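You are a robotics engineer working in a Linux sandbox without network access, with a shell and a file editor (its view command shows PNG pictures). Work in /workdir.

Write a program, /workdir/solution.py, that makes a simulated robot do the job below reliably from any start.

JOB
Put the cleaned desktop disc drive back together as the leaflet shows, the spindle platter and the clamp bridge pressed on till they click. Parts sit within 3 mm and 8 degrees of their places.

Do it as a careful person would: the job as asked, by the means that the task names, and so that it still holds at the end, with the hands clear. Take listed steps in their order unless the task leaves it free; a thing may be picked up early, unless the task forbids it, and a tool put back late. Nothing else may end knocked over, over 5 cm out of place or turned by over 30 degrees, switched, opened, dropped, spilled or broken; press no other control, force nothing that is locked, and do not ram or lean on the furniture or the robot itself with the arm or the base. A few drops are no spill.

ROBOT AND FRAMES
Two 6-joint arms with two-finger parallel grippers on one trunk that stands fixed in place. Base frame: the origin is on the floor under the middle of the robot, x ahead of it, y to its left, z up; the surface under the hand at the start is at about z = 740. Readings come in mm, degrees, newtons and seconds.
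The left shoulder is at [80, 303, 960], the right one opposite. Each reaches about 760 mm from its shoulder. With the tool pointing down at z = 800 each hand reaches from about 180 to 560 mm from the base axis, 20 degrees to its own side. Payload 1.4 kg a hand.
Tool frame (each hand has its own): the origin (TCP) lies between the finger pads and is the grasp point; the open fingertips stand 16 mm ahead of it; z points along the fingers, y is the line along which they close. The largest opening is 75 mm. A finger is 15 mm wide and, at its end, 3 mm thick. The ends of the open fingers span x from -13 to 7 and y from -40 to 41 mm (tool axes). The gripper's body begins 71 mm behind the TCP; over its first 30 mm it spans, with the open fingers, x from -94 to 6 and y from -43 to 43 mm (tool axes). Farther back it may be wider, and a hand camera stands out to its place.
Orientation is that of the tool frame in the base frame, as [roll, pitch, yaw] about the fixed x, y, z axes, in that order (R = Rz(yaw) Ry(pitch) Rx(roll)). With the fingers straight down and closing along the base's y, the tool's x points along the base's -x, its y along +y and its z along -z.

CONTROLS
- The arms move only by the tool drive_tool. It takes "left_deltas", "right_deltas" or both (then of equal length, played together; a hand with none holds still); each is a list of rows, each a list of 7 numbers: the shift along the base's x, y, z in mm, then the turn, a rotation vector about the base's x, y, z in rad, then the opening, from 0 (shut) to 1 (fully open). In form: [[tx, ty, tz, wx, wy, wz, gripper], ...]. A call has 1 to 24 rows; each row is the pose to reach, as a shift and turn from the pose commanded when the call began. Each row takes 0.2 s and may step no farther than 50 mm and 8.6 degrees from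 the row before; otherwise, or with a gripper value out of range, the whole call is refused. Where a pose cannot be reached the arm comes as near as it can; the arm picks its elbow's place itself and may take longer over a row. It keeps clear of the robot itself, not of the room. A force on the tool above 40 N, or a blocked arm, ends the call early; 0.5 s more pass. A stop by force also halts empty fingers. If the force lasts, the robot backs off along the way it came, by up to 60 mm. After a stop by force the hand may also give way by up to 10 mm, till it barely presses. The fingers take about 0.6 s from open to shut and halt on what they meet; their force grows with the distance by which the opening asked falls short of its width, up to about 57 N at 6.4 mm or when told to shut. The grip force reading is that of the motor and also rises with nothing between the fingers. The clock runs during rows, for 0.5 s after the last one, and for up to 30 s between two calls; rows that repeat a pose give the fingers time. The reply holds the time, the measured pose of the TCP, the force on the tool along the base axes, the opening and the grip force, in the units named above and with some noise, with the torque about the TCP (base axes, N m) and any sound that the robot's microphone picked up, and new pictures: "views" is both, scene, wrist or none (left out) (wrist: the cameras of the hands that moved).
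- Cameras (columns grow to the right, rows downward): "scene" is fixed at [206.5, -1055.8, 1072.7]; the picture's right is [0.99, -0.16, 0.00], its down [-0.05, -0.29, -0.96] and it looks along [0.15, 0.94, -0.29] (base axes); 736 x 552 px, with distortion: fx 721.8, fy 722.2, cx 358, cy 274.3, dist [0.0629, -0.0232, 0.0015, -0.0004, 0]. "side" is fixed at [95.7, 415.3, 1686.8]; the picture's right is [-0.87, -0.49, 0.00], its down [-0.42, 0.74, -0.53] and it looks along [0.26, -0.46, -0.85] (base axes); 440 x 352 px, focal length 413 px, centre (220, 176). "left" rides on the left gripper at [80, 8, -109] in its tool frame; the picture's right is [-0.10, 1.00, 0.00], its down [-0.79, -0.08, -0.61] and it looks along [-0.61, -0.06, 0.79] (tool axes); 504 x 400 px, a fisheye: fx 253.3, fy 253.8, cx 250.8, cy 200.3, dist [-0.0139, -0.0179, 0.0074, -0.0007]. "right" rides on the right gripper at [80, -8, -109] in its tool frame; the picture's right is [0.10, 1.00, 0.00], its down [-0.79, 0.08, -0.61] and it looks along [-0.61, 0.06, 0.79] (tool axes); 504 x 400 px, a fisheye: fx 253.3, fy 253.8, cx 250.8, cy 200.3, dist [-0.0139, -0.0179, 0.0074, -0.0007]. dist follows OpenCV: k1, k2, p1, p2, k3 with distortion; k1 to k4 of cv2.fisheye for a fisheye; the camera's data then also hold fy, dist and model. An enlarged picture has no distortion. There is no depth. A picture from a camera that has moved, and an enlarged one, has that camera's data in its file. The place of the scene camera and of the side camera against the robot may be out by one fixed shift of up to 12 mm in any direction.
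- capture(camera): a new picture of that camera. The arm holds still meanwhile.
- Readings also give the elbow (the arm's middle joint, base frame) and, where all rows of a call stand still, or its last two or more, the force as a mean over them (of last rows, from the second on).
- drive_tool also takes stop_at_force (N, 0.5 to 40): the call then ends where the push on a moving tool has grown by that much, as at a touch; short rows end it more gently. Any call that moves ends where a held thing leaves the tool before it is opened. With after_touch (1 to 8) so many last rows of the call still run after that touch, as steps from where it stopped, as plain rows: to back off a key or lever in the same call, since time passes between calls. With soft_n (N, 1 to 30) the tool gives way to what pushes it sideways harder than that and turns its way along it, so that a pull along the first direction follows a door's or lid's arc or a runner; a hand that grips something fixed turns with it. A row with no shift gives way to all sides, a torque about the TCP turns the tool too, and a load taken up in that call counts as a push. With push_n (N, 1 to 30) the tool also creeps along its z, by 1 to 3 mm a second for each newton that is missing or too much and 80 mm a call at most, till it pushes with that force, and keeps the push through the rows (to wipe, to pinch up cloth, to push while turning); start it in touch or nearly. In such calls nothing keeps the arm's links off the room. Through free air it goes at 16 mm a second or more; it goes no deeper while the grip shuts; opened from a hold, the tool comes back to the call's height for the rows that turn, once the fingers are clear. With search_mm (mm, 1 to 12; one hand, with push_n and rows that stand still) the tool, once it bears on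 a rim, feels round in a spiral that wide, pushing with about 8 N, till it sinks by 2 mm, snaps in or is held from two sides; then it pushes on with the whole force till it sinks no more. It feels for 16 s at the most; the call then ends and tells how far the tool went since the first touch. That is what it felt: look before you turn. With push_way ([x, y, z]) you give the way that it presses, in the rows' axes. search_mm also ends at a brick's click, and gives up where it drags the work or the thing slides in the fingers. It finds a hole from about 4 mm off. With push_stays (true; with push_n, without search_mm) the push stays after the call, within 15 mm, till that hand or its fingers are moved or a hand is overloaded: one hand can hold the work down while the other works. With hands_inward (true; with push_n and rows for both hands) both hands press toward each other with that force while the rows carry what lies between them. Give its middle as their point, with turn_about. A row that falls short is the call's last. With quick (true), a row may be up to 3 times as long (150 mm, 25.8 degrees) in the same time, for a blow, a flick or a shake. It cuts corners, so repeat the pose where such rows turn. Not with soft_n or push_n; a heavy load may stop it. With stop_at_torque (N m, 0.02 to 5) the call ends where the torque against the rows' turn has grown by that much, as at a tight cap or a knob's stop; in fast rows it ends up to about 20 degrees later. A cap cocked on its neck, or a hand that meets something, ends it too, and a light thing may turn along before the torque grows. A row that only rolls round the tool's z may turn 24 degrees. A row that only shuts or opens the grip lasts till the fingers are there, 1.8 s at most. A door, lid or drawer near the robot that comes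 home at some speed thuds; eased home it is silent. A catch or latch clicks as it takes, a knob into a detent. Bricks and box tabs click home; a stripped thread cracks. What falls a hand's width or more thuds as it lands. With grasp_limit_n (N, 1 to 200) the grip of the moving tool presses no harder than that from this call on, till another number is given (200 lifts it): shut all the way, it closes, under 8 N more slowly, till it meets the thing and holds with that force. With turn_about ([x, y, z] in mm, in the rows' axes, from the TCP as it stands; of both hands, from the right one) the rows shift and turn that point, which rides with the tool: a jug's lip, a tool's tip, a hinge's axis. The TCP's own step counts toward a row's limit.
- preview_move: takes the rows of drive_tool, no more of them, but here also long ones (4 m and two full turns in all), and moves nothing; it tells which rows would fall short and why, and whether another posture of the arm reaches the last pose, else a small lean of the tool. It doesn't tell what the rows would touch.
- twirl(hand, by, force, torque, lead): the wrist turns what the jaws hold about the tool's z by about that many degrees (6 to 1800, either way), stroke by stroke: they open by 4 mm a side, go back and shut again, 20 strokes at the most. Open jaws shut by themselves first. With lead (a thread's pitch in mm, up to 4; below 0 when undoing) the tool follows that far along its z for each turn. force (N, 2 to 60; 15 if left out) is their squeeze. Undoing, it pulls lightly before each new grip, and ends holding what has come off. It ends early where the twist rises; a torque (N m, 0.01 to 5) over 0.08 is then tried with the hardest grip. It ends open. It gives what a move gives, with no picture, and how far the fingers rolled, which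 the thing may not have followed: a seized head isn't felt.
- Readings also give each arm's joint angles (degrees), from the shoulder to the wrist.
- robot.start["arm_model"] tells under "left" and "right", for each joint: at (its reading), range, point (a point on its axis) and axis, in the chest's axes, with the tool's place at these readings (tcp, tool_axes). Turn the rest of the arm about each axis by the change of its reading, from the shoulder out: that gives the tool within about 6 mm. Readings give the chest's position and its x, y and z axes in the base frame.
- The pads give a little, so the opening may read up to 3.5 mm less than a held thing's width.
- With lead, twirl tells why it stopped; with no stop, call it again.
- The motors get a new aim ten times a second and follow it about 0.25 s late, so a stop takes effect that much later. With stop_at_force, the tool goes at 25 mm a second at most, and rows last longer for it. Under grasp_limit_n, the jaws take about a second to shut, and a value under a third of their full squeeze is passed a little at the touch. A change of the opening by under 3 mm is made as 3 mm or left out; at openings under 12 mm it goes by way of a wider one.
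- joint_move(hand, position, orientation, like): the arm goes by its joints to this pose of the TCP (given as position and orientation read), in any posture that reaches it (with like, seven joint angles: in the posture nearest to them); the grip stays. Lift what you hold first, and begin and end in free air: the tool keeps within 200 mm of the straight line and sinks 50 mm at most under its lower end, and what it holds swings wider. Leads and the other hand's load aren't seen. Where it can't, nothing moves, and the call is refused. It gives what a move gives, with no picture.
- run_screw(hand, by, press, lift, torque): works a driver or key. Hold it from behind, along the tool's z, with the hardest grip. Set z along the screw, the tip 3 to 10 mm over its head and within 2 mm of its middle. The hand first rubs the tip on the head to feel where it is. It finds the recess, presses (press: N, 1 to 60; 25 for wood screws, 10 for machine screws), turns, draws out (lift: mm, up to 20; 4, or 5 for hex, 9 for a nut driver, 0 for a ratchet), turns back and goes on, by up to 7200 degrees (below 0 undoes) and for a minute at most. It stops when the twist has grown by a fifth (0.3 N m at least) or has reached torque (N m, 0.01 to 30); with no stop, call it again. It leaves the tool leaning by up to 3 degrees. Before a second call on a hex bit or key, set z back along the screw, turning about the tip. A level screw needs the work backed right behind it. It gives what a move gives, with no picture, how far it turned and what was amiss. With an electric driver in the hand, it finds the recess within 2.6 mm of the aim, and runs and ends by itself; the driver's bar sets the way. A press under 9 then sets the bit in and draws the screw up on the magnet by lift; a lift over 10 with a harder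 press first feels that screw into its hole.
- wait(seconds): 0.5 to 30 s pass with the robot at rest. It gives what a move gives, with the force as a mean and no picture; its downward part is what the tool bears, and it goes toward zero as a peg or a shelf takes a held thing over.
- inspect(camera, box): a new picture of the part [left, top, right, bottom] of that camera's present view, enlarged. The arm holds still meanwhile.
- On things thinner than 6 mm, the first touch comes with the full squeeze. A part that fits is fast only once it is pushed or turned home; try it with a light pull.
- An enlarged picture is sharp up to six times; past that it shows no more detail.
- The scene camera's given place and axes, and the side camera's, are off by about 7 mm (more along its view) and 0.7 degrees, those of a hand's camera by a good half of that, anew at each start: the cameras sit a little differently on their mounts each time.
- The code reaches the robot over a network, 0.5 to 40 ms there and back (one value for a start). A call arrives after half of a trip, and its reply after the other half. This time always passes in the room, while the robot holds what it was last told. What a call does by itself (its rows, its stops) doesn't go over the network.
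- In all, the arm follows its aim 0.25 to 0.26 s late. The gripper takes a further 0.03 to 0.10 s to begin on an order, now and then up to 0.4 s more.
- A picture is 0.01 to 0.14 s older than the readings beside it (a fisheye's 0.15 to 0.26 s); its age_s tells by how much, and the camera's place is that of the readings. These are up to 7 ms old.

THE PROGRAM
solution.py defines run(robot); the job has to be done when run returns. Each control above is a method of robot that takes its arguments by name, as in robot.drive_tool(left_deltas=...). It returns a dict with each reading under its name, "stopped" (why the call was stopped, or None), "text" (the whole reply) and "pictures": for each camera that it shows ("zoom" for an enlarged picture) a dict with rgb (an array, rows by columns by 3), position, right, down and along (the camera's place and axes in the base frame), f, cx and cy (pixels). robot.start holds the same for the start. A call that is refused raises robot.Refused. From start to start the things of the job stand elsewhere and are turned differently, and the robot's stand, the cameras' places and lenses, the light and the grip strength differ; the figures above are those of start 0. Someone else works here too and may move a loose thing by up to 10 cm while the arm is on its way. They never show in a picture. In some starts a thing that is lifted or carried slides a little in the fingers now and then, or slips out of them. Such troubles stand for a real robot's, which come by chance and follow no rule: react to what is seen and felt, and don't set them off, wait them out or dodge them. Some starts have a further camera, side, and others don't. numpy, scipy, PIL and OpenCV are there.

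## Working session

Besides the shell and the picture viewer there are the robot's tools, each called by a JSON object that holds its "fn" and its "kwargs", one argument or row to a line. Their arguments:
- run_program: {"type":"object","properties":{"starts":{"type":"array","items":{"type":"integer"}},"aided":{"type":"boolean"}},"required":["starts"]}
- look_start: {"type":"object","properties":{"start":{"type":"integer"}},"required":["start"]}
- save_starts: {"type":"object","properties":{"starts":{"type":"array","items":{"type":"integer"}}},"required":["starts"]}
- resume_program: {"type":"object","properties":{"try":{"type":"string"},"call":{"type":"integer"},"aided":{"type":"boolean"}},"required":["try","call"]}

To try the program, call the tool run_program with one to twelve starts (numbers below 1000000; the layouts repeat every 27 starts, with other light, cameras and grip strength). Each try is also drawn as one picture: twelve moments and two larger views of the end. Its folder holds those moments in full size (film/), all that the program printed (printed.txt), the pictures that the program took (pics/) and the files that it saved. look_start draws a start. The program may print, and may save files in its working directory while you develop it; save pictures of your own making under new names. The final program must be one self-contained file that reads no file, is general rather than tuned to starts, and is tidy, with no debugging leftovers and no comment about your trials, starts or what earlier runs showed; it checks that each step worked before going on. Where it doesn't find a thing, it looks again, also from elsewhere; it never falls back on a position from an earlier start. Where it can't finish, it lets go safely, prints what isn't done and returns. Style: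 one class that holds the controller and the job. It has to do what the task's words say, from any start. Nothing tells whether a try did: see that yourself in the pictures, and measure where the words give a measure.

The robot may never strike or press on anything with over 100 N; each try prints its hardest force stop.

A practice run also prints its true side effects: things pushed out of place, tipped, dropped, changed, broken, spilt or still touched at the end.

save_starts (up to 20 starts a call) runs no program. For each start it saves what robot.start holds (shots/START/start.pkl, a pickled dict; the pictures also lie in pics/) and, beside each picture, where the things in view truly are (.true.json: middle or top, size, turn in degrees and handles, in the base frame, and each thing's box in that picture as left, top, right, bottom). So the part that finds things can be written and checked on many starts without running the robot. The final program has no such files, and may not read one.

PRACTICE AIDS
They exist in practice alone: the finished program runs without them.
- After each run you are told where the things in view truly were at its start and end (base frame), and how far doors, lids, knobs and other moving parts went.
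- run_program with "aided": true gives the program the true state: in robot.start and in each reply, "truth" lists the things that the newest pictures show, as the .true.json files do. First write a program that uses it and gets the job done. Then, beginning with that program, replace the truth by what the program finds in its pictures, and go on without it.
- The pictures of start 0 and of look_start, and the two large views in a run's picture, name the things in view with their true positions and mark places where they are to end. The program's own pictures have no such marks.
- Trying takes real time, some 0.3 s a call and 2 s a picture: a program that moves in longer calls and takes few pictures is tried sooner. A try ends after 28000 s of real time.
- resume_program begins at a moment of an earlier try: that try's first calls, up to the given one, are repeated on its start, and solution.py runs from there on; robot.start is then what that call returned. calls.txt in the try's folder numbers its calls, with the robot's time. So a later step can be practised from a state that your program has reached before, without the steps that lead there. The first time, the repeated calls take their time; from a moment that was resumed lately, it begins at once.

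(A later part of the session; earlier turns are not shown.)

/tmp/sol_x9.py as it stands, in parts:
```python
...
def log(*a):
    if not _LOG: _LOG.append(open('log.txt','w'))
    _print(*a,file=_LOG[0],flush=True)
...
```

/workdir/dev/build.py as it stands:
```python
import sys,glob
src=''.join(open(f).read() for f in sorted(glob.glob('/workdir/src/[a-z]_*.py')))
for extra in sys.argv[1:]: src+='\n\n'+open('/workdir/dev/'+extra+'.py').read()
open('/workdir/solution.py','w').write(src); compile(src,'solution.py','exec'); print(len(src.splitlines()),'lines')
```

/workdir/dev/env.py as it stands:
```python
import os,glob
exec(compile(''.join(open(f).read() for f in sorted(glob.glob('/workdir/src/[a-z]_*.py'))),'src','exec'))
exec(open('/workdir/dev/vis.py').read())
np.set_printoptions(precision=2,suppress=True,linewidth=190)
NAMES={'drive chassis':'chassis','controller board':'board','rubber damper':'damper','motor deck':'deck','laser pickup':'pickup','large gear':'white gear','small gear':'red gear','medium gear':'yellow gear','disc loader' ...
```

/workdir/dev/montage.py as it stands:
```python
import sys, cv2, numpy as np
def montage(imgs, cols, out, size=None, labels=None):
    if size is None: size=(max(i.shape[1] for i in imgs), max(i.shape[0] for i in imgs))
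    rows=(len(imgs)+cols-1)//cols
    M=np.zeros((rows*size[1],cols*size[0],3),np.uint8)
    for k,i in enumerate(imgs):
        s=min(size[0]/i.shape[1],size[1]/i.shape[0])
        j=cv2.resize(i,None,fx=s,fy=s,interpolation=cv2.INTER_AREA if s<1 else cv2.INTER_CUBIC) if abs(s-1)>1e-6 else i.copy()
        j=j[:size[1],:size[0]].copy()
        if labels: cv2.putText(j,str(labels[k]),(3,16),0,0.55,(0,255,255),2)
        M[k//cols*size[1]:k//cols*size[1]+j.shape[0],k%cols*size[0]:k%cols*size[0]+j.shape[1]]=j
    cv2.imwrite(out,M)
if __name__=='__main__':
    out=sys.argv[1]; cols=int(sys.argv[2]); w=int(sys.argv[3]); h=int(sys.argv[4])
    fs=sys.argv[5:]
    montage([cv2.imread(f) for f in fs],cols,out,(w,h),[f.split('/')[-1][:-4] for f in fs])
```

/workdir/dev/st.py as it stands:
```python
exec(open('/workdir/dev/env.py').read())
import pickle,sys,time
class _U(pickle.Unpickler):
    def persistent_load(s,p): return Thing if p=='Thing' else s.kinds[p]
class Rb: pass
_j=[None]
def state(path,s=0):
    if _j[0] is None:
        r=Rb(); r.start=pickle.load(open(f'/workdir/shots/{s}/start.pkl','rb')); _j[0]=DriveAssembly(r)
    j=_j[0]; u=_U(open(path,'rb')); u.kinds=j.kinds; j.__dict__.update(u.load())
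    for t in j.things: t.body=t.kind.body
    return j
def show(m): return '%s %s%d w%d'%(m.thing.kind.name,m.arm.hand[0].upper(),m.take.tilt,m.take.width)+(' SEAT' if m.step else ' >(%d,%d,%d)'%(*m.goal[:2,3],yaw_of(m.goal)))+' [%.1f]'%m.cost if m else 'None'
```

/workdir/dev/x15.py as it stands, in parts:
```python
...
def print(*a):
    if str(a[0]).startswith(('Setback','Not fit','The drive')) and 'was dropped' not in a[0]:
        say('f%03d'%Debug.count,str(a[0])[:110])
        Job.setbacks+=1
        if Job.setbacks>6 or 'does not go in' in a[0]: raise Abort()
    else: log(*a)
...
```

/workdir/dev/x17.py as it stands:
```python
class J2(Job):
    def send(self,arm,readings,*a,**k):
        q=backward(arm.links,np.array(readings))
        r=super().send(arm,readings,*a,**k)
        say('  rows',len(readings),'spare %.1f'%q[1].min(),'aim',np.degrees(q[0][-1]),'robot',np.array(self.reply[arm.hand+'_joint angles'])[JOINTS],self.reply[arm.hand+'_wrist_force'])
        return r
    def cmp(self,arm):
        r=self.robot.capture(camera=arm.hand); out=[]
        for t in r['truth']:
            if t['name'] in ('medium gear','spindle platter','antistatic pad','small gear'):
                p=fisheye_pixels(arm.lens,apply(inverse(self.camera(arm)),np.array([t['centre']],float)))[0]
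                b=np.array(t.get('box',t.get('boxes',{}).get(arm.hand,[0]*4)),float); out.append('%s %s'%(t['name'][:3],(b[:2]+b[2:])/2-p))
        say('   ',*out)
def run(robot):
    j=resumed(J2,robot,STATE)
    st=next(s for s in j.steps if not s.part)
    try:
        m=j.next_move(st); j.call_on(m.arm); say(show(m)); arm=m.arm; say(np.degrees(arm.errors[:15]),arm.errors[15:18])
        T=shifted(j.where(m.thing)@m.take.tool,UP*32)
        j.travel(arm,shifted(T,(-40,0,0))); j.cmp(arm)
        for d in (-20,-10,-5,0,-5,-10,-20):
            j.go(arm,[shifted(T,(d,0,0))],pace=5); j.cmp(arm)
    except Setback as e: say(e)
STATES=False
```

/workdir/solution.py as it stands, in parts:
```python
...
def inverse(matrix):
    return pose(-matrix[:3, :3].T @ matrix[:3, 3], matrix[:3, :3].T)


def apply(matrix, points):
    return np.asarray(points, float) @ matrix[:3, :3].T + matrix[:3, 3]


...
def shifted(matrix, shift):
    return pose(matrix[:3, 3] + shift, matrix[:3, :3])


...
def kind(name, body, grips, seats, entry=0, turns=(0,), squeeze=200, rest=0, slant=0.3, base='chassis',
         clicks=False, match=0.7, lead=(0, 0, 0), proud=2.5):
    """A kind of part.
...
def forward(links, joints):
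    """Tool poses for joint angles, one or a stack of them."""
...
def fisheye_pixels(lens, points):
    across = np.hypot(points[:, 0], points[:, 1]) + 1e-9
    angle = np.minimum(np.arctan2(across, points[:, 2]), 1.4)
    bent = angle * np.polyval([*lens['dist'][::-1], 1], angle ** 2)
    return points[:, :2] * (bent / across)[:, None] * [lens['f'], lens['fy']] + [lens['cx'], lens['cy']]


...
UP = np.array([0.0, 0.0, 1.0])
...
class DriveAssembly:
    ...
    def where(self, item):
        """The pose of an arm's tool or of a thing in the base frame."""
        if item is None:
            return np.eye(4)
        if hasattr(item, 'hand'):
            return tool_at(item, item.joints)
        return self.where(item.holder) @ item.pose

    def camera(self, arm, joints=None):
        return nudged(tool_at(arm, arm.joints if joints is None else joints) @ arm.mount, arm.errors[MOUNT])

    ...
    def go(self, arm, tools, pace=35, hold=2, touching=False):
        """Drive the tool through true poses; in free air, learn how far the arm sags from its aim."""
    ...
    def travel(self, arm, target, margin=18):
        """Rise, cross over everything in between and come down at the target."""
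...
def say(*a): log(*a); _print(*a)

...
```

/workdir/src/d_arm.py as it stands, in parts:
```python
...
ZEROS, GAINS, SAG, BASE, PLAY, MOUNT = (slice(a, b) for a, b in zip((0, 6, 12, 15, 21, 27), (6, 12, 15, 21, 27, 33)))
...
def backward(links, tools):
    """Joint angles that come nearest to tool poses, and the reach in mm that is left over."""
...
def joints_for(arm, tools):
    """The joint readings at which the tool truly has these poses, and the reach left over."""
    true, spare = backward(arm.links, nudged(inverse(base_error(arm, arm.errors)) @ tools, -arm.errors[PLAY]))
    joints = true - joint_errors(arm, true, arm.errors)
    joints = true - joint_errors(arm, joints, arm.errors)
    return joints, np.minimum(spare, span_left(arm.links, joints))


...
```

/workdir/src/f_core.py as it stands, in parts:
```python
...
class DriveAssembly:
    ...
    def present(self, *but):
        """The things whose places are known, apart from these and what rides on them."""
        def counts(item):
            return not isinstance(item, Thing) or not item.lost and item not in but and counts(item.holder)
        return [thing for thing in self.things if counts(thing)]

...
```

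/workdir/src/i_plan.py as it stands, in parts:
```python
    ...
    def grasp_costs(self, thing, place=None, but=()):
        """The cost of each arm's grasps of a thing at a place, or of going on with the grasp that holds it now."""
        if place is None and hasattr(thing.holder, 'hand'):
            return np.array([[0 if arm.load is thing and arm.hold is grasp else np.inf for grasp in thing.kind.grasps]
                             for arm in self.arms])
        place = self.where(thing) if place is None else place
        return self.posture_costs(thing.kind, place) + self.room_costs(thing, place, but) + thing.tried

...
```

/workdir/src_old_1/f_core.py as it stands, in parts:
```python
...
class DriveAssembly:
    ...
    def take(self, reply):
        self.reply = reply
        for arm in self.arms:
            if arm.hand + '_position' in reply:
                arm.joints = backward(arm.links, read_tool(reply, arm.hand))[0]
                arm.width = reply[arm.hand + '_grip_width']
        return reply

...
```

```bash
cd /workdir; export OMP_NUM_THREADS=1 OPENBLAS_NUM_THREADS=1; for f in runs/039_start78/pics/*.json; do cat $f | tr -d '\n ' | cut -c1-400; echo; done; python3 dev/montage.py view/a.png 3 480 480 runs/039_start78/f001*.jpg runs/040_start78/pics/353_right.png runs/037_start78/f179*.jpg; grep -n "yellow gear" runs/037_start78/log.txt | head | cut -c1-130
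```

```text
{"position":[273.2,36.5,865.1],"right":[0.1698,0.9854,0.0139],"down":[0.4818,-0.0953,0.8711],"along":[0.8597,-0.1413,-0.4909],"f":1865.5,"cx":249.8,"cy":690.1,"age_s":0.203}

{"position":[540.2,-192.2,861.9],"right":[-0.3989,0.9169,0.0088],"down":[0.2903,0.1172,0.9498],"along":[0.8698,0.3814,-0.3129],"f":1512.4,"cx":276.8,"cy":764.6,"age_s":0.198}

24:   f024 l yellow gear spot NEW m=0.79 n=94 at [ 660.9 -157.8  739.5]
59:   f059 r yellow gear spot s=0.5 m=0.83 n=166 at [ 660.4 -157.   740.9]
67:   f067 r yellow gear spot s=0.9 m=0.81 n=108 at [ 660.6 -157.   738.6]
92:  truth yellow gear [ 1.1 -8.3 -0.1] 0.0 tilt 0.0/0
281:== yellow gear R28 w13 SEAT [2.7] t=313 real 612 call 305
282:   f177 r yellow gear m=0.10 n=361 s=5.1 [ 7.2 -2.4  8.2] [ 0.9 -0.3  0. ] REJECT
286:== yellow gear R35 w13 SEAT [2.7] t=329 real 626 call 311
287:   f178 r yellow gear m=0.02 n=326 s=6.4 [ 1.  12.2  4.4] [ 0.5 -0.2 -0.1] REJECT
288:   f179 r yellow gear m=0.80 n=254 s=0.5 [ 0.9  0.9 -0.9] [-0.1  0.  -0. ]
289:   f180 r yellow gear m=0.80 n=408 s=1.9 [ 0.6 -0.8 -2.6] [ 0.   0.1 -0. ]
```

View /workdir/view/a.png

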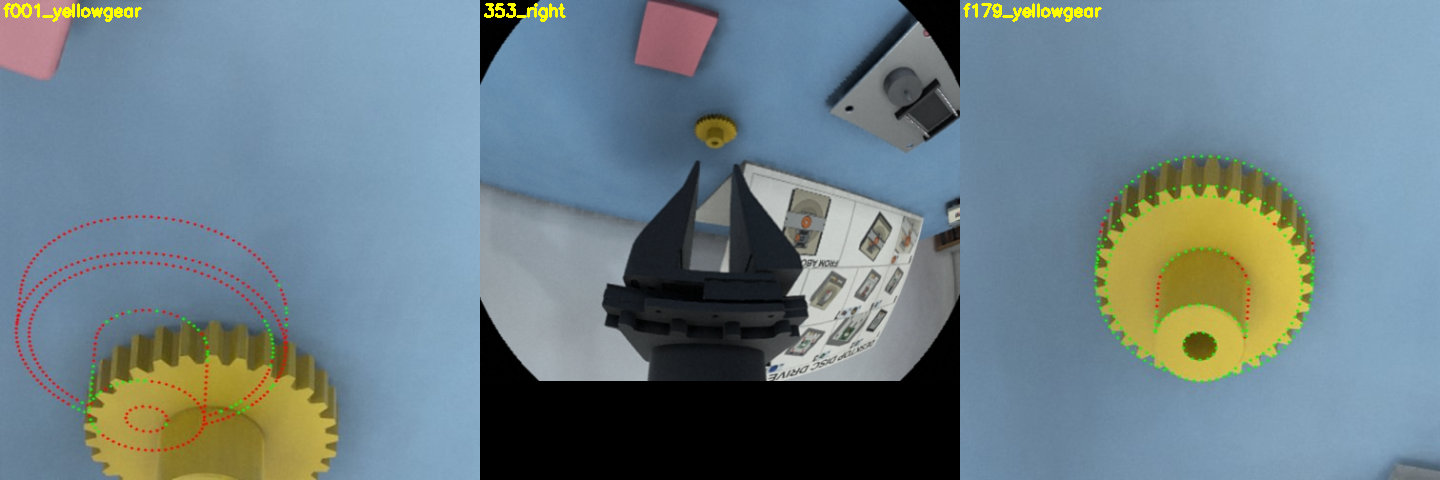

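```bash
cd /workdir; python3 - <<'EOF'
s=open('/workdir/dev/x17.py').read()
i=s.index("    def cmp("); k=s.index("def run(")
s=s[:i]+'''    def cmp(self,arm,th):
        r=self.robot.capture(camera=arm.hand); P=r['pictures'][arm.hand]; I=P['rgb'].astype(int)
        m=(I[...,0]>I[...,2]*1.8)&(I[...,1]>I[...,2]*1.6)&(I[...,1]>I[...,0]*.75)&(I[...,1]>50); m[260:]=0; m[:,:200]=0; m[:,320:]=0
        y,x=np.nonzero(m); p=fisheye_pixels(arm.lens,apply(inverse(self.camera(arm))@self.where(th),np.array([(0,0,5.)])))[0]
        say('      seen',np.array([x.mean(),y.mean()]),'pred',p,'cam',P['position'],P['along'],'mine',(forward(arm.links,arm.motors)@arm.mount)[:3,3])
'''+s[k:]
i=s.index("        j.travel(arm,shifted(T,(-40"); k=s.index("    except Setback")
s=s[:i]+'''        arm.opening=m.take.opening; th=m.thing
        T=shifted(j.where(th)@m.take.tool,UP*(th.kind.body.high[2]-m.take.level+24))
        j.travel(arm,T); j.cmp(arm,th); j.cmp(arm,th)
        j.send(arm,[forward(arm.links,arm.aim)]*10); j.cmp(arm,th)
        for d in (-3,-10,0):
            j.go(arm,[shifted(T,(d,0,0))],pace=5); j.cmp(arm,th)
'''+s[k:]
open('/workdir/dev/x17.py','w').write(s)
EOF
python3 dev/build.py debug x9 res x17; echo "STATE='/workdir/runs/037_start78/state305.pkl'" >> solution.py
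```

```text
2075 lines
```

{"fn": "resume_program", "kwargs": {
  "try": "037_start78",
  "call": 305,
  "aided": true
}}

```text
start 78: the program ran to its end; ended at 332 s after 13 calls; force stops 0; side effects: none; picture: runs/041_start78/film.png
truly, at the start (base frame, mm): drive chassis middle [353.0, 172.0, 762.0], turned 96.0 degrees; controller board middle [595.0, -201.0, 753.0], turned -87.0 degrees; rubber damper middle [293.0, -225.0, 744.0], turned -85.0 degrees; rubber damper middle [504.0, 120.0, 744.0], turned 68.0 degrees; rubber damper middle [530.0, 86.0, 744.0], turned -107.0 degrees; rubber damper middle [290.0, -80.0, 744.0], turned -42.0 degrees; motor deck middle [543.0, -52.0, 758.0], turned 6.0 degrees; laser pickup middle [486.0, -241.0, 745.0], turned -67.0 degrees; large gear middle [369.0, -122.0, 747.0], turned 159.0 degrees; small gear middle [436.0, -221.0, 747.0], turned 96.0 degrees; medium gear middle [659.0, -149.0, 747.0], turned 101.0 degrees; disc loader middle [536.0, 360.0, 756.0], turned -101.0 degrees; clamp disc middle [522.0, 179.0, 746.0], turned -168.0 degrees; spindle platter middle [410.0, 21.0, 745.0], turned 131.0 degrees; clamp bridge middle [580.0, 517.0, 753.0], turned -8.0 degrees; flat return box left lid wing middle [361.0, -597.0, 741.0], turned to 0.0 degrees (shut 90.0, open 0.0)
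truly, at the end (base frame, mm): drive chassis middle [356.0, 51.0, 762.0], turned 0.0 degrees; controller board middle [356.0, 71.0, 748.0], turned 0.0 degrees; rubber damper middle [318.0, 29.0, 748.0], turned -77.0 degrees; rubber damper middle [317.0, 113.0, 748.0], turned -48.0 degrees; rubber damper middle [394.0, 30.0, 748.0], turned -77.0 degrees; rubber damper middle [393.0, 113.0, 748.0], turned -65.0 degrees; motor deck middle [543.0, -52.0, 758.0], turned 6.0 degrees; laser pickup middle [486.0, -241.0, 745.0], turned -67.0 degrees; large gear middle [369.0, -122.0, 747.0], turned 159.0 degrees; small gear middle [436.0, -221.0, 747.0], turned 96.0 degrees; medium gear middle [659.0, -149.0, 747.0], turned 101.0 degrees; disc loader middle [536.0, 360.0, 756.0], turned -101.0 degrees; clamp disc middle [522.0, 179.0, 746.0], turned -168.0 degrees; spindle platter middle [453.0, -60.0, 745.0], turned 119.0 degrees; clamp bridge middle [580.0, 517.0, 753.0], turned -8.0 degrees; antistatic pad middle [595.0, -201.0, 744.0], turned -87.0 degrees
truly, parts that move: flat return box left lid wing turns from 90 (shut) to 0 (open) degrees: 0 at the start, 0 to 0 on the way, 0 at the end; flat return box lid flap turns from 90 (shut) to 0 (open) degrees: 0 at the start, 0 to 0 on the way, 0 at the end
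  rows 22 spare 133.9 aim [-24.3   2.6 105.4  69.   90.4  -8.3] robot [-24.5   2.5 106.1  68.6  90.7  -8.5] [-0.3, 0.0, -0.4]
yellow gear R28 w13 SEAT [2.7]
[-0.5  0.1  0.3  4.5 -2.5  0.8 -0.1  0.1 -0.2 -0.5 -0.4 -0.1  0.2  0.2  0.1] [18.  -3.7 -3.5]
  rows 24 spare 10.4 aim [-13.6  70.3  36.8  39.8  95.8   2.6] robot [13.5 71.  34.  41.  84.1 -2.6] [-7.1, -2.1, -0.3]
  rows 1 spare 10.4 aim [-13.6  70.3  36.8  39.8  95.8   2.6] robot [13.5 71.1 34.  41.7 84.1 -2.6] [-5.1, -0.8, -0.1]
      seen [239.2 159.6] pred [248.  127.9] cam [ 539.4 -192.1  861. ] [ 0.9  0.4 -0.3] mine [ 538.7 -191.4  861.6]
      seen [239.5 157.1] pred [248.  127.9] cam [ 539.3 -192.1  860.9] [ 0.9  0.4 -0.3] mine [ 538.7 -191.4  861.6]
  rows 10 spare 7.6 aim [-13.7  71.8  33.4  42.1  96.1   2.3] robot [13.5 71.2 33.5 41.7 84.1 -2.6] [-5.8, -1.1, 0.5]
      seen [243.6 124.3] pred [248.4 123. ] cam [ 541.1 -191.7  862.6] [ 0.9  0.4 -0.3] mine [ 540.3 -191.2  862.9]
  rows 4 spare 10.6 aim [-13.1  67.8  40.1  38.   95.2   2.9] robot [13.  68.8 38.  38.3 84.4 -3. ] [2.3, 0.5, 1.1]
      seen [251.6 106.5] pred [253.5 119.3] cam [ 542.1 -196.6  862.6] [ 0.9  0.4 -0.3] mine [ 541.2 -196.1  862.9]
  rows 5 spare 14.4 aim [-13.8  64.9  46.   35.1  95.1   2.4] robot [13.6 65.2 47.8 34.6 84.9 -2.6] [1.8, -0.6, 0.1]
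      seen [243.6 150.2] pred [246.  154.8] cam [ 524.1 -195.7  852.2] [ 0.9  0.4 -0.3] mine [ 523.4 -195.3  852.5]
  rows 6 spare 10.4 aim [-12.9  70.3  36.8  39.8  95.8   3. ] robot [13.2 69.7 38.7 38.9 84.7 -2.8] [-3.7, -1.5, 0.0]
      seen [246.5 140.2] pred [250.1 141.6] cam [ 536.4 -196.4  853.7] [ 0.9  0.4 -0.3] mine [ 535.5 -195.8  854.2]
```

```bash
cd /workdir; python3 - <<'EOF'
s=open('/workdir/dev/x17.py').read()
s=s.replace("""        say('      seen',np.array([x.mean(),y.mean()]),'pred',p,'cam',P['position'],P['along'],'mine',(forward(arm.links,arm.motors)@arm.mount)[:3,3])""","""        return '%.0f,%.0f'%tuple(np.array([x.mean(),y.mean()])-p)""")
i=s.index("        j.travel(arm,T); j.cmp"); k=s.index("    except Setback")
s=s[:i]+'''        j.travel(arm,T); say(*[j.cmp(arm,th) for _ in range(14)])
        say(j.robot.wait(seconds=0.5)['text'][:900])
        for d in (-3,-6,-9,-12,-25,-12,-6,0,3):
            j.go(arm,[shifted(T,(d,0,0))],pace=5); say(d,*[j.cmp(arm,th) for _ in range(6)])
'''+s[k:]
open('/workdir/dev/x17.py','w').write(s)
EOF
python3 dev/build.py debug x9 res x17; echo "STATE='/workdir/runs/037_start78/state305.pkl'" >> solution.py
```

```text
2075 lines
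```

{"fn": "resume_program", "kwargs": {
  "try": "037_start78",
  "call": 305,
  "aided": true
}}

```text
start 78: the program ran to its end; ended at 340 s after 81 calls; force stops 0; side effects: none; picture: runs/042_start78/film.png
truly, at the start (base frame, mm): drive chassis middle [353.0, 172.0, 762.0], turned 96.0 degrees; controller board middle [595.0, -201.0, 753.0], turned -87.0 degrees; rubber damper middle [293.0, -225.0, 744.0], turned -85.0 degrees; rubber damper middle [504.0, 120.0, 744.0], turned 68.0 degrees; rubber damper middle [530.0, 86.0, 744.0], turned -107.0 degrees; rubber damper middle [290.0, -80.0, 744.0], turned -42.0 degrees; motor deck middle [543.0, -52.0, 758.0], turned 6.0 degrees; laser pickup middle [486.0, -241.0, 745.0], turned -67.0 degrees; large gear middle [369.0, -122.0, 747.0], turned 159.0 degrees; small gear middle [436.0, -221.0, 747.0], turned 96.0 degrees; medium gear middle [659.0, -149.0, 747.0], turned 101.0 degrees; disc loader middle [536.0, 360.0, 756.0], turned -101.0 degrees; clamp disc middle [522.0, 179.0, 746.0], turned -168.0 degrees; spindle platter middle [410.0, 21.0, 745.0], turned 131.0 degrees; clamp bridge middle [580.0, 517.0, 753.0], turned -8.0 degrees; flat return box left lid wing middle [361.0, -597.0, 741.0], turned to 0.0 degrees (shut 90.0, open 0.0)
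truly, at the end (base frame, mm): drive chassis middle [356.0, 51.0, 762.0], turned 0.0 degrees; controller board middle [356.0, 71.0, 748.0], turned 0.0 degrees; rubber damper middle [318.0, 29.0, 748.0], turned -77.0 degrees; rubber damper middle [317.0, 113.0, 748.0], turned -48.0 degrees; rubber damper middle [394.0, 30.0, 748.0], turned -77.0 degrees; rubber damper middle [393.0, 113.0, 748.0], turned -65.0 degrees; motor deck middle [543.0, -52.0, 758.0], turned 6.0 degrees; laser pickup middle [486.0, -241.0, 745.0], turned -67.0 degrees; large gear middle [369.0, -122.0, 747.0], turned 159.0 degrees; small gear middle [436.0, -221.0, 747.0], turned 96.0 degrees; medium gear middle [659.0, -149.0, 747.0], turned 101.0 degrees; disc loader middle [536.0, 360.0, 756.0], turned -101.0 degrees; clamp disc middle [522.0, 179.0, 746.0], turned -168.0 degrees; spindle platter middle [453.0, -60.0, 745.0], turned 119.0 degrees; clamp bridge middle [580.0, 517.0, 753.0], turned -8.0 degrees; antistatic pad middle [595.0, -201.0, 744.0], turned -87.0 degrees
truly, parts that move: flat return box left lid wing turns from 90 (shut) to 0 (open) degrees: 0 at the start, 0 to 0 on the way, 0 at the end; flat return box lid flap turns from 90 (shut) to 0 (open) degrees: 0 at the start, 0 to 0 on the way, 0 at the end
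]
  rows 24 spare 10.4 aim [-13.6  70.3  36.8  39.8  95.8   2.6] robot [13.5 70.9 34.  41.  84.1 -2.7] [-7.1, -2.2, -0.4]
  rows 1 spare 10.4 aim [-13.6  70.3  36.8  39.8  95.8   2.6] robot [13.5 71.1 33.9 41.6 84.1 -2.7] [-5.3, -0.9, 0.0]
-8,33 -8,31 -8,31 -8,32 -8,29 -8,27 -8,27 -7,25 -7,25 -7,25 -7,24 -7,24 -7,21 -7,22
t: 326.4
left_position: [285.1, 412.1, 961.0]
left_orientation: [179.0, 2.8, -163.9]
left_wrist_force: [-1.3, -0.6, -0.8]
left_mean force: [-0.1, -0.39, -0.7]
left_ft_torque: [0.02, 0.01, 0.0]
left_grip_width: 20.9
left_grasp_force: 0.0
left_joint angles: [-24.6, 2.4, 0.0, 106.1, 68.6, 90.5, -8.5]
left_elbow: [87.8, 312.9, 1224.0]
right_position: [658.7, -141.4, 818.9]
right_orientation: [175.9, 34.1, -163.4]
right_wrist_force: [-6.0, -1.3, -0.3]
right_mean force: [-5.88, -1.35, 0.16]
right_ft_torque: [0.0, -0.08, 0.01]
right_grip_width: 20.9
right_grasp_force: 0.2
right_joint angles: [13.5, 71.1, 0.0, 33.4, 41.6, 84.1, -2.7]
right_elbow: [322.0, -236.9, 1046.1]
chest position: [-0.3, 0.2, 959.8]
chest axes: [[1.0, 0.0, 0.0], [0.0, 1.0, 0.0], [0.0, 0.0, 1.0]]
  rows 4 spare 10.7 aim [-13.3  67.8  40.1  38.   95.2   2.9] robot [13.2 68.4 38.5 38.2 84.6 -2.8] [0.2, 0.6, 0.4]
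-3 -2,-13 -2,-13 -2,-11 -2,-11 -2,-9 -2,-9
  rows 5 spare 13.4 aim [-13.7  66.5  42.8  36.7  95.3   2.6] robot [13.7 67.4 43.7 36.7 84.7 -2.7] [2.2, 0.0, 0.0]
-6 -3,-3 -3,-3 -3,-3 -3,-4 -3,-3 -3,-4
  rows 5 spare 18.2 aim [-13.1  65.3  45.2  35.5  95.6   2.6] robot [13.2 65.8 45.7 35.3 84.4 -2.8] [5.1, 1.1, -0.6]
-9 -4,-3 -4,-4 -4,-3 -4,-4 -4,-3 -4,-3
  rows 3 spare 22.2 aim [-13.9  64.1  47.5  34.4  95.1   2.4] robot [13.7 64.4 47.9 34.6 85.  -2.6] [1.3, -0.4, -0.4]
-12 -3,-4 -3,-4 -2,-4 -3,-4 -3,-4 -2,-4
  rows 5 spare 26.7 aim [-14.2  59.8  56.   30.3  95.4   2.1] robot [14.1 60.7 55.5 30.6 84.7 -2.1] [1.1, 0.9, 0.1]
-25 -2,-6 -2,-6 -2,-6 -2,-6 -2,-6 -2,-5
  rows 5 spare 21.7 aim [-13.2  65.1  47.1  34.7  95.6   2.8] robot [13.4 64.5 47.9 33.8 84.5 -2.8] [-2.2, -0.4, -0.4]
-12 -3,-6 -3,-6 -3,-5 -3,-6 -3,-6 -3,-6
  rows 4 spare 16.0 aim [-13.1  67.5  42.4  37.   95.3   2.6] robot [13.3 66.6 43.2 36.2 84.7 -2.6] [-0.2, -0.1, -0.2]
-6 -3,-4 -3,-4 -3,-4 -3,-4 -3,-4 -3,-4
  rows 4 spare 10.4 aim [-12.9  70.3  36.8  39.8  95.7   3. ] robot [12.9 69.3 38.8 38.5 84.3 -2.7] [-2.6, -0.6, -1.1]
0 -3,-3 -3,-3 -3,-3 -3,-3 -3,-3 -3,-3
  rows 4 spare 7.6 aim [-13.5  72.   33.5  41.4  95.3   3.1] robot [13.4 71.4 33.7 41.3 84.7 -3. ] [1.9, 0.3, -0.8]
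3 -4,5 -3,3 -4,3 -4,3 -4,3 -4,2
```

```bash
cd /workdir; export OMP_NUM_THREADS=1 OPENBLAS_NUM_THREADS=1; cat > /tmp/t.py <<'EOF'
exec(open('/workdir/dev/st.py').read())
import re
rows=[]
for d in sorted(glob.glob('/workdir/runs/03[57]_start*')):
    L=open(d+'/log.txt').read().split('\n')
    for i,l in enumerate(L):
        m=re.match(r'== (.*) ([LR])(-?\d+) w(\d+) .* call (\d+)',l)
        if not m or int(m[3])<20: continue
        c=int(m[5]); fs=sorted(int(re.findall(r'state(\d+)',f)[0]) for f in glob.glob(d+'/state*.pkl')); c=max(x for x in fs if x<=c)
        j=state(f'{d}/state{c}.pkl')
        for a in j.arms: a.berth=0
        ai='LR'.index(m[2]); a=j.arms[ai]; best=None
        for t in j.present():
            if t.kind.name==m[1] and not t.step and t.holder is None:
                cs=j.grasp_costs(t)[ai]+[0 if g.tilt==int(m[3]) and int(g.width)==int(m[4]) else np.inf for g in t.kind.grasps]
                if np.isfinite(cs.min()) and (best is None or j.grasp_costs(t).min()<best[0]): best=(j.grasp_costs(t).min(),t,t.kind.grasps[cs.argmin()])
        if not best: continue
        _,t,g=best; T=shifted(j.where(t)@g.tool,UP*(t.kind.body.high[2]-g.level+24))
        q,sp=joints_for(a,T); un=backward(a.links,T)[1]
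        first=next((x for x in L[i+1:] if x.startswith('   f') and m[1] in x),'')
        rows.append((sp,'%s %s %s%s spare %.0f unshifted %.0f J3 %.0f basex %.0f J4err %.1f | %s'%(d[-7:],m[1],m[2],m[3],sp,un,np.degrees(q[2]),a.errors[BASE][0],np.degrees(a.errors[3]),first[first.find('m='):][:40])))
for r in sorted(rows)[:40]: print(r[1])
print(a.links)
EOF
timeout 560 python3 /tmp/t.py | cut -c1-200
```

```text
start72 board R50 spare 7 unshifted 7 J3 33 basex -0 J4err 0.4 | m=0.92 n=369 s=0.8 [-0.6  0.4 -1.7] [-0.
start82 platter R50 spare 8 unshifted 11 J3 34 basex -3 J4err -1.3 | m=0.86 n=264 s=1.6 [-0.9  0.2 -1. ] [-0.
start65 board R35 spare 9 unshifted 23 J3 35 basex -14 J4err -3.4 | m=0.05 n=474 s=4.6 [-8.8 -6.1 -5.5] [-0.
start78 yellow gear R28 spare 11 unshifted -6 J3 37 basex 18 J4err 4.5 | m=0.10 n=361 s=5.1 [ 7.2 -2.4  8.2] [ 0.
start65 chassis R46 spare 11 unshifted 19 J3 37 basex -12 J4err -2.8 | m=0.89 n=588 s=1.5 [-3.4  0.1 -0.3] [-0.
start66 board R20 spare 11 unshifted 7 J3 38 basex 5 J4err 1.2 | m=0.98 n=484 s=0.8 [-0.  -0.8 -1.3] [-0.
start68 pickup L20 spare 12 unshifted -2 J3 39 basex 17 J4err 3.2 | m=0.95 n=328 s=2.0 [ 1.8  2.8 -0.8] [-0.
start56 damper R28 spare 13 unshifted 14 J3 40 basex -1 J4err -0.2 | m=0.96 n=174 s=0.7 [ 0.5 -0.3 -1. ] [-0.
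start56 board R20 spare 14 unshifted 15 J3 40 basex -1 J4err 0.0 | m=0.98 n=503 s=0.9 [ 0.9 -1.5 -1.7] [-0.
start57 damper L20 spare 16 unshifted 11 J3 42 basex 2 J4err 1.2 | m=0.98 n=179 s=1.2 [ 1.5  1.  -1.7] [-0.
start69 platter R20 spare 16 unshifted 10 J3 43 basex 7 J4err 1.7 | m=0.88 n=345 s=0.8 [ 0.6  0.1 -0.5] [-0.
start66 damper R20 spare 17 unshifted 13 J3 43 basex 4 J4err 0.9 | m=0.06 n=187 s=7.5 [ 8.  -7.6  7. ] [-0.
start73 deck R20 spare 18 unshifted 18 J3 44 basex 5 J4err 1.2 | m=0.88 n=418 s=0.4 [ 0.6 -0.3  0.3] [ 0.
start65 pickup R28 spare 19 unshifted 33 J3 45 basex -14 J4err -3.0 | m=0.88 n=318 s=0.9 [-0.2 -0.9 -0.6] [-0.
start64 white gear L50 spare 19 unshifted 14 J3 45 basex 5 J4err 1.4 | m=0.86 n=274 s=1.2 [-0.8  0.7 -2.3] [ 0.
start54 yellow gear R28 spare 20 unshifted 15 J3 46 basex 5 J4err 1.3 | m=0.78 n=359 s=0.5 [ 0.8 -0.1  0.1] [-0.
start71 damper R28 spare 22 unshifted 12 J3 47 basex 10 J4err 2.4 | m=0.96 n=181 s=4.9 [ 0.5 -8.8 -0.9] [-0.
start71 chassis R35 spare 23 unshifted 18 J3 48 basex 10 J4err 2.3 | m=0.90 n=687 s=1.1 [-1.5 -2.2  0.5] [-0.
start73 board R20 spare 23 unshifted 23 J3 48 basex 4 J4err 0.9 | m=0.99 n=490 s=0.7 [ 0.5 -1.4 -1. ] [-0.
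start69 chassis L20 spare 24 unshifted 22 J3 49 basex 3 J4err 0.9 | m=0.95 n=656 s=0.4 [ 0.3 -0.6  0. ] [ 0.
start69 damper R50 spare 25 unshifted 18 J3 49 basex 7 J4err 1.8 | m=0.96 n=188 s=1.3 [ 0.2  0.6 -1.9] [ 0.
start66 damper R41 spare 25 unshifted 21 J3 49 basex 4 J4err 0.9 | m=0.96 n=196 s=1.1 [-0.1  0.6 -1. ] [ 0.
start73 damper R41 spare 25 unshifted 22 J3 50 basex 4 J4err 1.0 | m=0.97 n=195 s=1.2 [ 0.6 -1.5 -0.6] [-0.
start71 red gear R28 spare 27 unshifted 19 J3 51 basex 9 J4err 2.2 | m=0.00 n=357 s=0.0 [0. 0. 0.] [0. 0. 0.]
start76 damper R28 spare 27 unshifted 22 J3 51 basex 6 J4err 1.5 | m=0.97 n=182 s=1.5 [-1.6 -0.5 -3.4] [ 0.
start71 red gear R35 spare 27 unshifted 19 J3 51 basex 9 J4err 2.2 | m=0.83 n=306 s=0.5 [ 1.1  0.7 -0.7] [ 0.
start76 damper R35 spare 28 unshifted 21 J3 51 basex 7 J4err 1.8 | m=0.99 n=184 s=1.0 [-0.2  0.1 -1.7] [ 0.
start63 damper L35 spare 28 unshifted 22 J3 52 basex 8 J4err 1.6 | m=0.99 n=182 s=1.4 [-0.1  1.7 -2.4] [-0.
start77 red gear L20 spare 28 unshifted 29 J3 52 basex 4 J4err 1.0 | m=0.86 n=342 s=0.6 [-0.1 -0.7 -0.3] [-0.
start67 board R20 spare 28 unshifted 10 J3 52 basex 19 J4err 5.2 | m=0.96 n=438 s=5.0 [-0.2  7.7  6.7] [1.1
start63 damper R28 spare 28 unshifted 38 J3 52 basex -9 J4err -1.7 | m=0.97 n=175 s=0.8 [ 0.1 -1.  -0.2] [-0.
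start82 deck R20 spare 30 unshifted 32 J3 53 basex -3 J4err -1.3 | m=0.97 n=424 s=0.7 [0.3 0.2 0.6] [ 0.2 -
start66 red gear R20 spare 30 unshifted 28 J3 53 basex 4 J4err 0.7 | m=0.86 n=355 s=0.5 [-0.1  0.9 -0.1] [-0.
start82 chassis R28 spare 30 unshifted 35 J3 53 basex -4 J4err -1.3 | m=0.91 n=695 s=1.6 [ 2.4 -2.4 -0.4] [ 0.
start55 chassis R28 spare 30 unshifted 34 J3 53 basex -4 J4err -1.1 | m=0.94 n=657 s=1.2 [ 1.7  0.3 -0.9] [ 0.
start68 damper L20 spare 30 unshifted 16 J3 53 basex 17 J4err 3.4 | m=0.96 n=175 s=0.8 [-0.3 -0.1 -1.5] [-0.
start58 deck L35 spare 31 unshifted 29 J3 54 basex 1 J4err 0.5 | m=0.96 n=364 s=0.6 [ 0.1  0.3 -0.4] [ 0.
start69 pickup R20 spare 31 unshifted 25 J3 54 basex 7 J4err 1.8 | m=0.88 n=382 s=1.0 [-1.   0.7  0.9] [0.1
start61 damper R28 spare 31 unshifted 30 J3 54 basex -0 J4err 0.5 | m=0.98 n=180 s=1.0 [ 0.9  0.1 -1.1] [-0.
start67 yellow gear R20 spare 31 unshifted 12 J3 54 basex 19 J4err 4.9 | m=0.81 n=373 s=0.6 [ 0.3  0.1 -1.2] [-0.
namespace(base=array([  59.9, -300. ,  959.9]), shoulder=np.float64(19.96997746618659), upper=np.float64(264.0456589304206), fore=np.float64(252.19841395218958), bend=np.float64(0.23975199853024054), 
       [-1.54,  2.06],
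       [ 0.03,  3.05],
       [-1.54,  1.54],
       [ 0.03,  3.11],
       [-2.06,  2.06]]))
```

```bash
cd /workdir; wc -l src/*.py; ls dev
```

```text
   210 src/a_geom.py
   175 src/b_parts.py
   200 src/c_fit.py
   178 src/d_arm.py
   121 src/e_space.py
    83 src/e_spot.py
   212 src/f_core.py
    90 src/g_move.py
   180 src/h_find.py
   150 src/i_plan.py
   208 src/j_handle.py
    98 src/k_job.py
  1905 total
arm1.py
arm2.py
arm_fits.pkl
base.py
build.py
cal2.py
cal3.py
cal4.py
cal5.py
calib.py
camerr.py
close.py
debug.py
e1.py
e2.py
e3.py
env.py
fr.py
g1.py
g2.py
g3.py
h1.py
h2.py
h3.py
id1.py
id2.py
id3.py
id4.py
kin.py
l.sh
lay.py
m.sh
models0.py
montage.py
off.py
p1.py
p2.py
params.json
plot.py
pmodels.py
r1.py
res.py
s1.py
s2.py
s3.py
st.py
sub.py
t1.py
t2.py
t3.py
t4.py
t5.py
tri.py
truth.py
vis.py
x1.py
x10.py
x11.py
x12.py
x13.py
x14.py
x15.py
x16.py
x17.py
x2.py
x3.py
x4.py
x5.py
x6.py
x7.py
x8.py
x9.py
```

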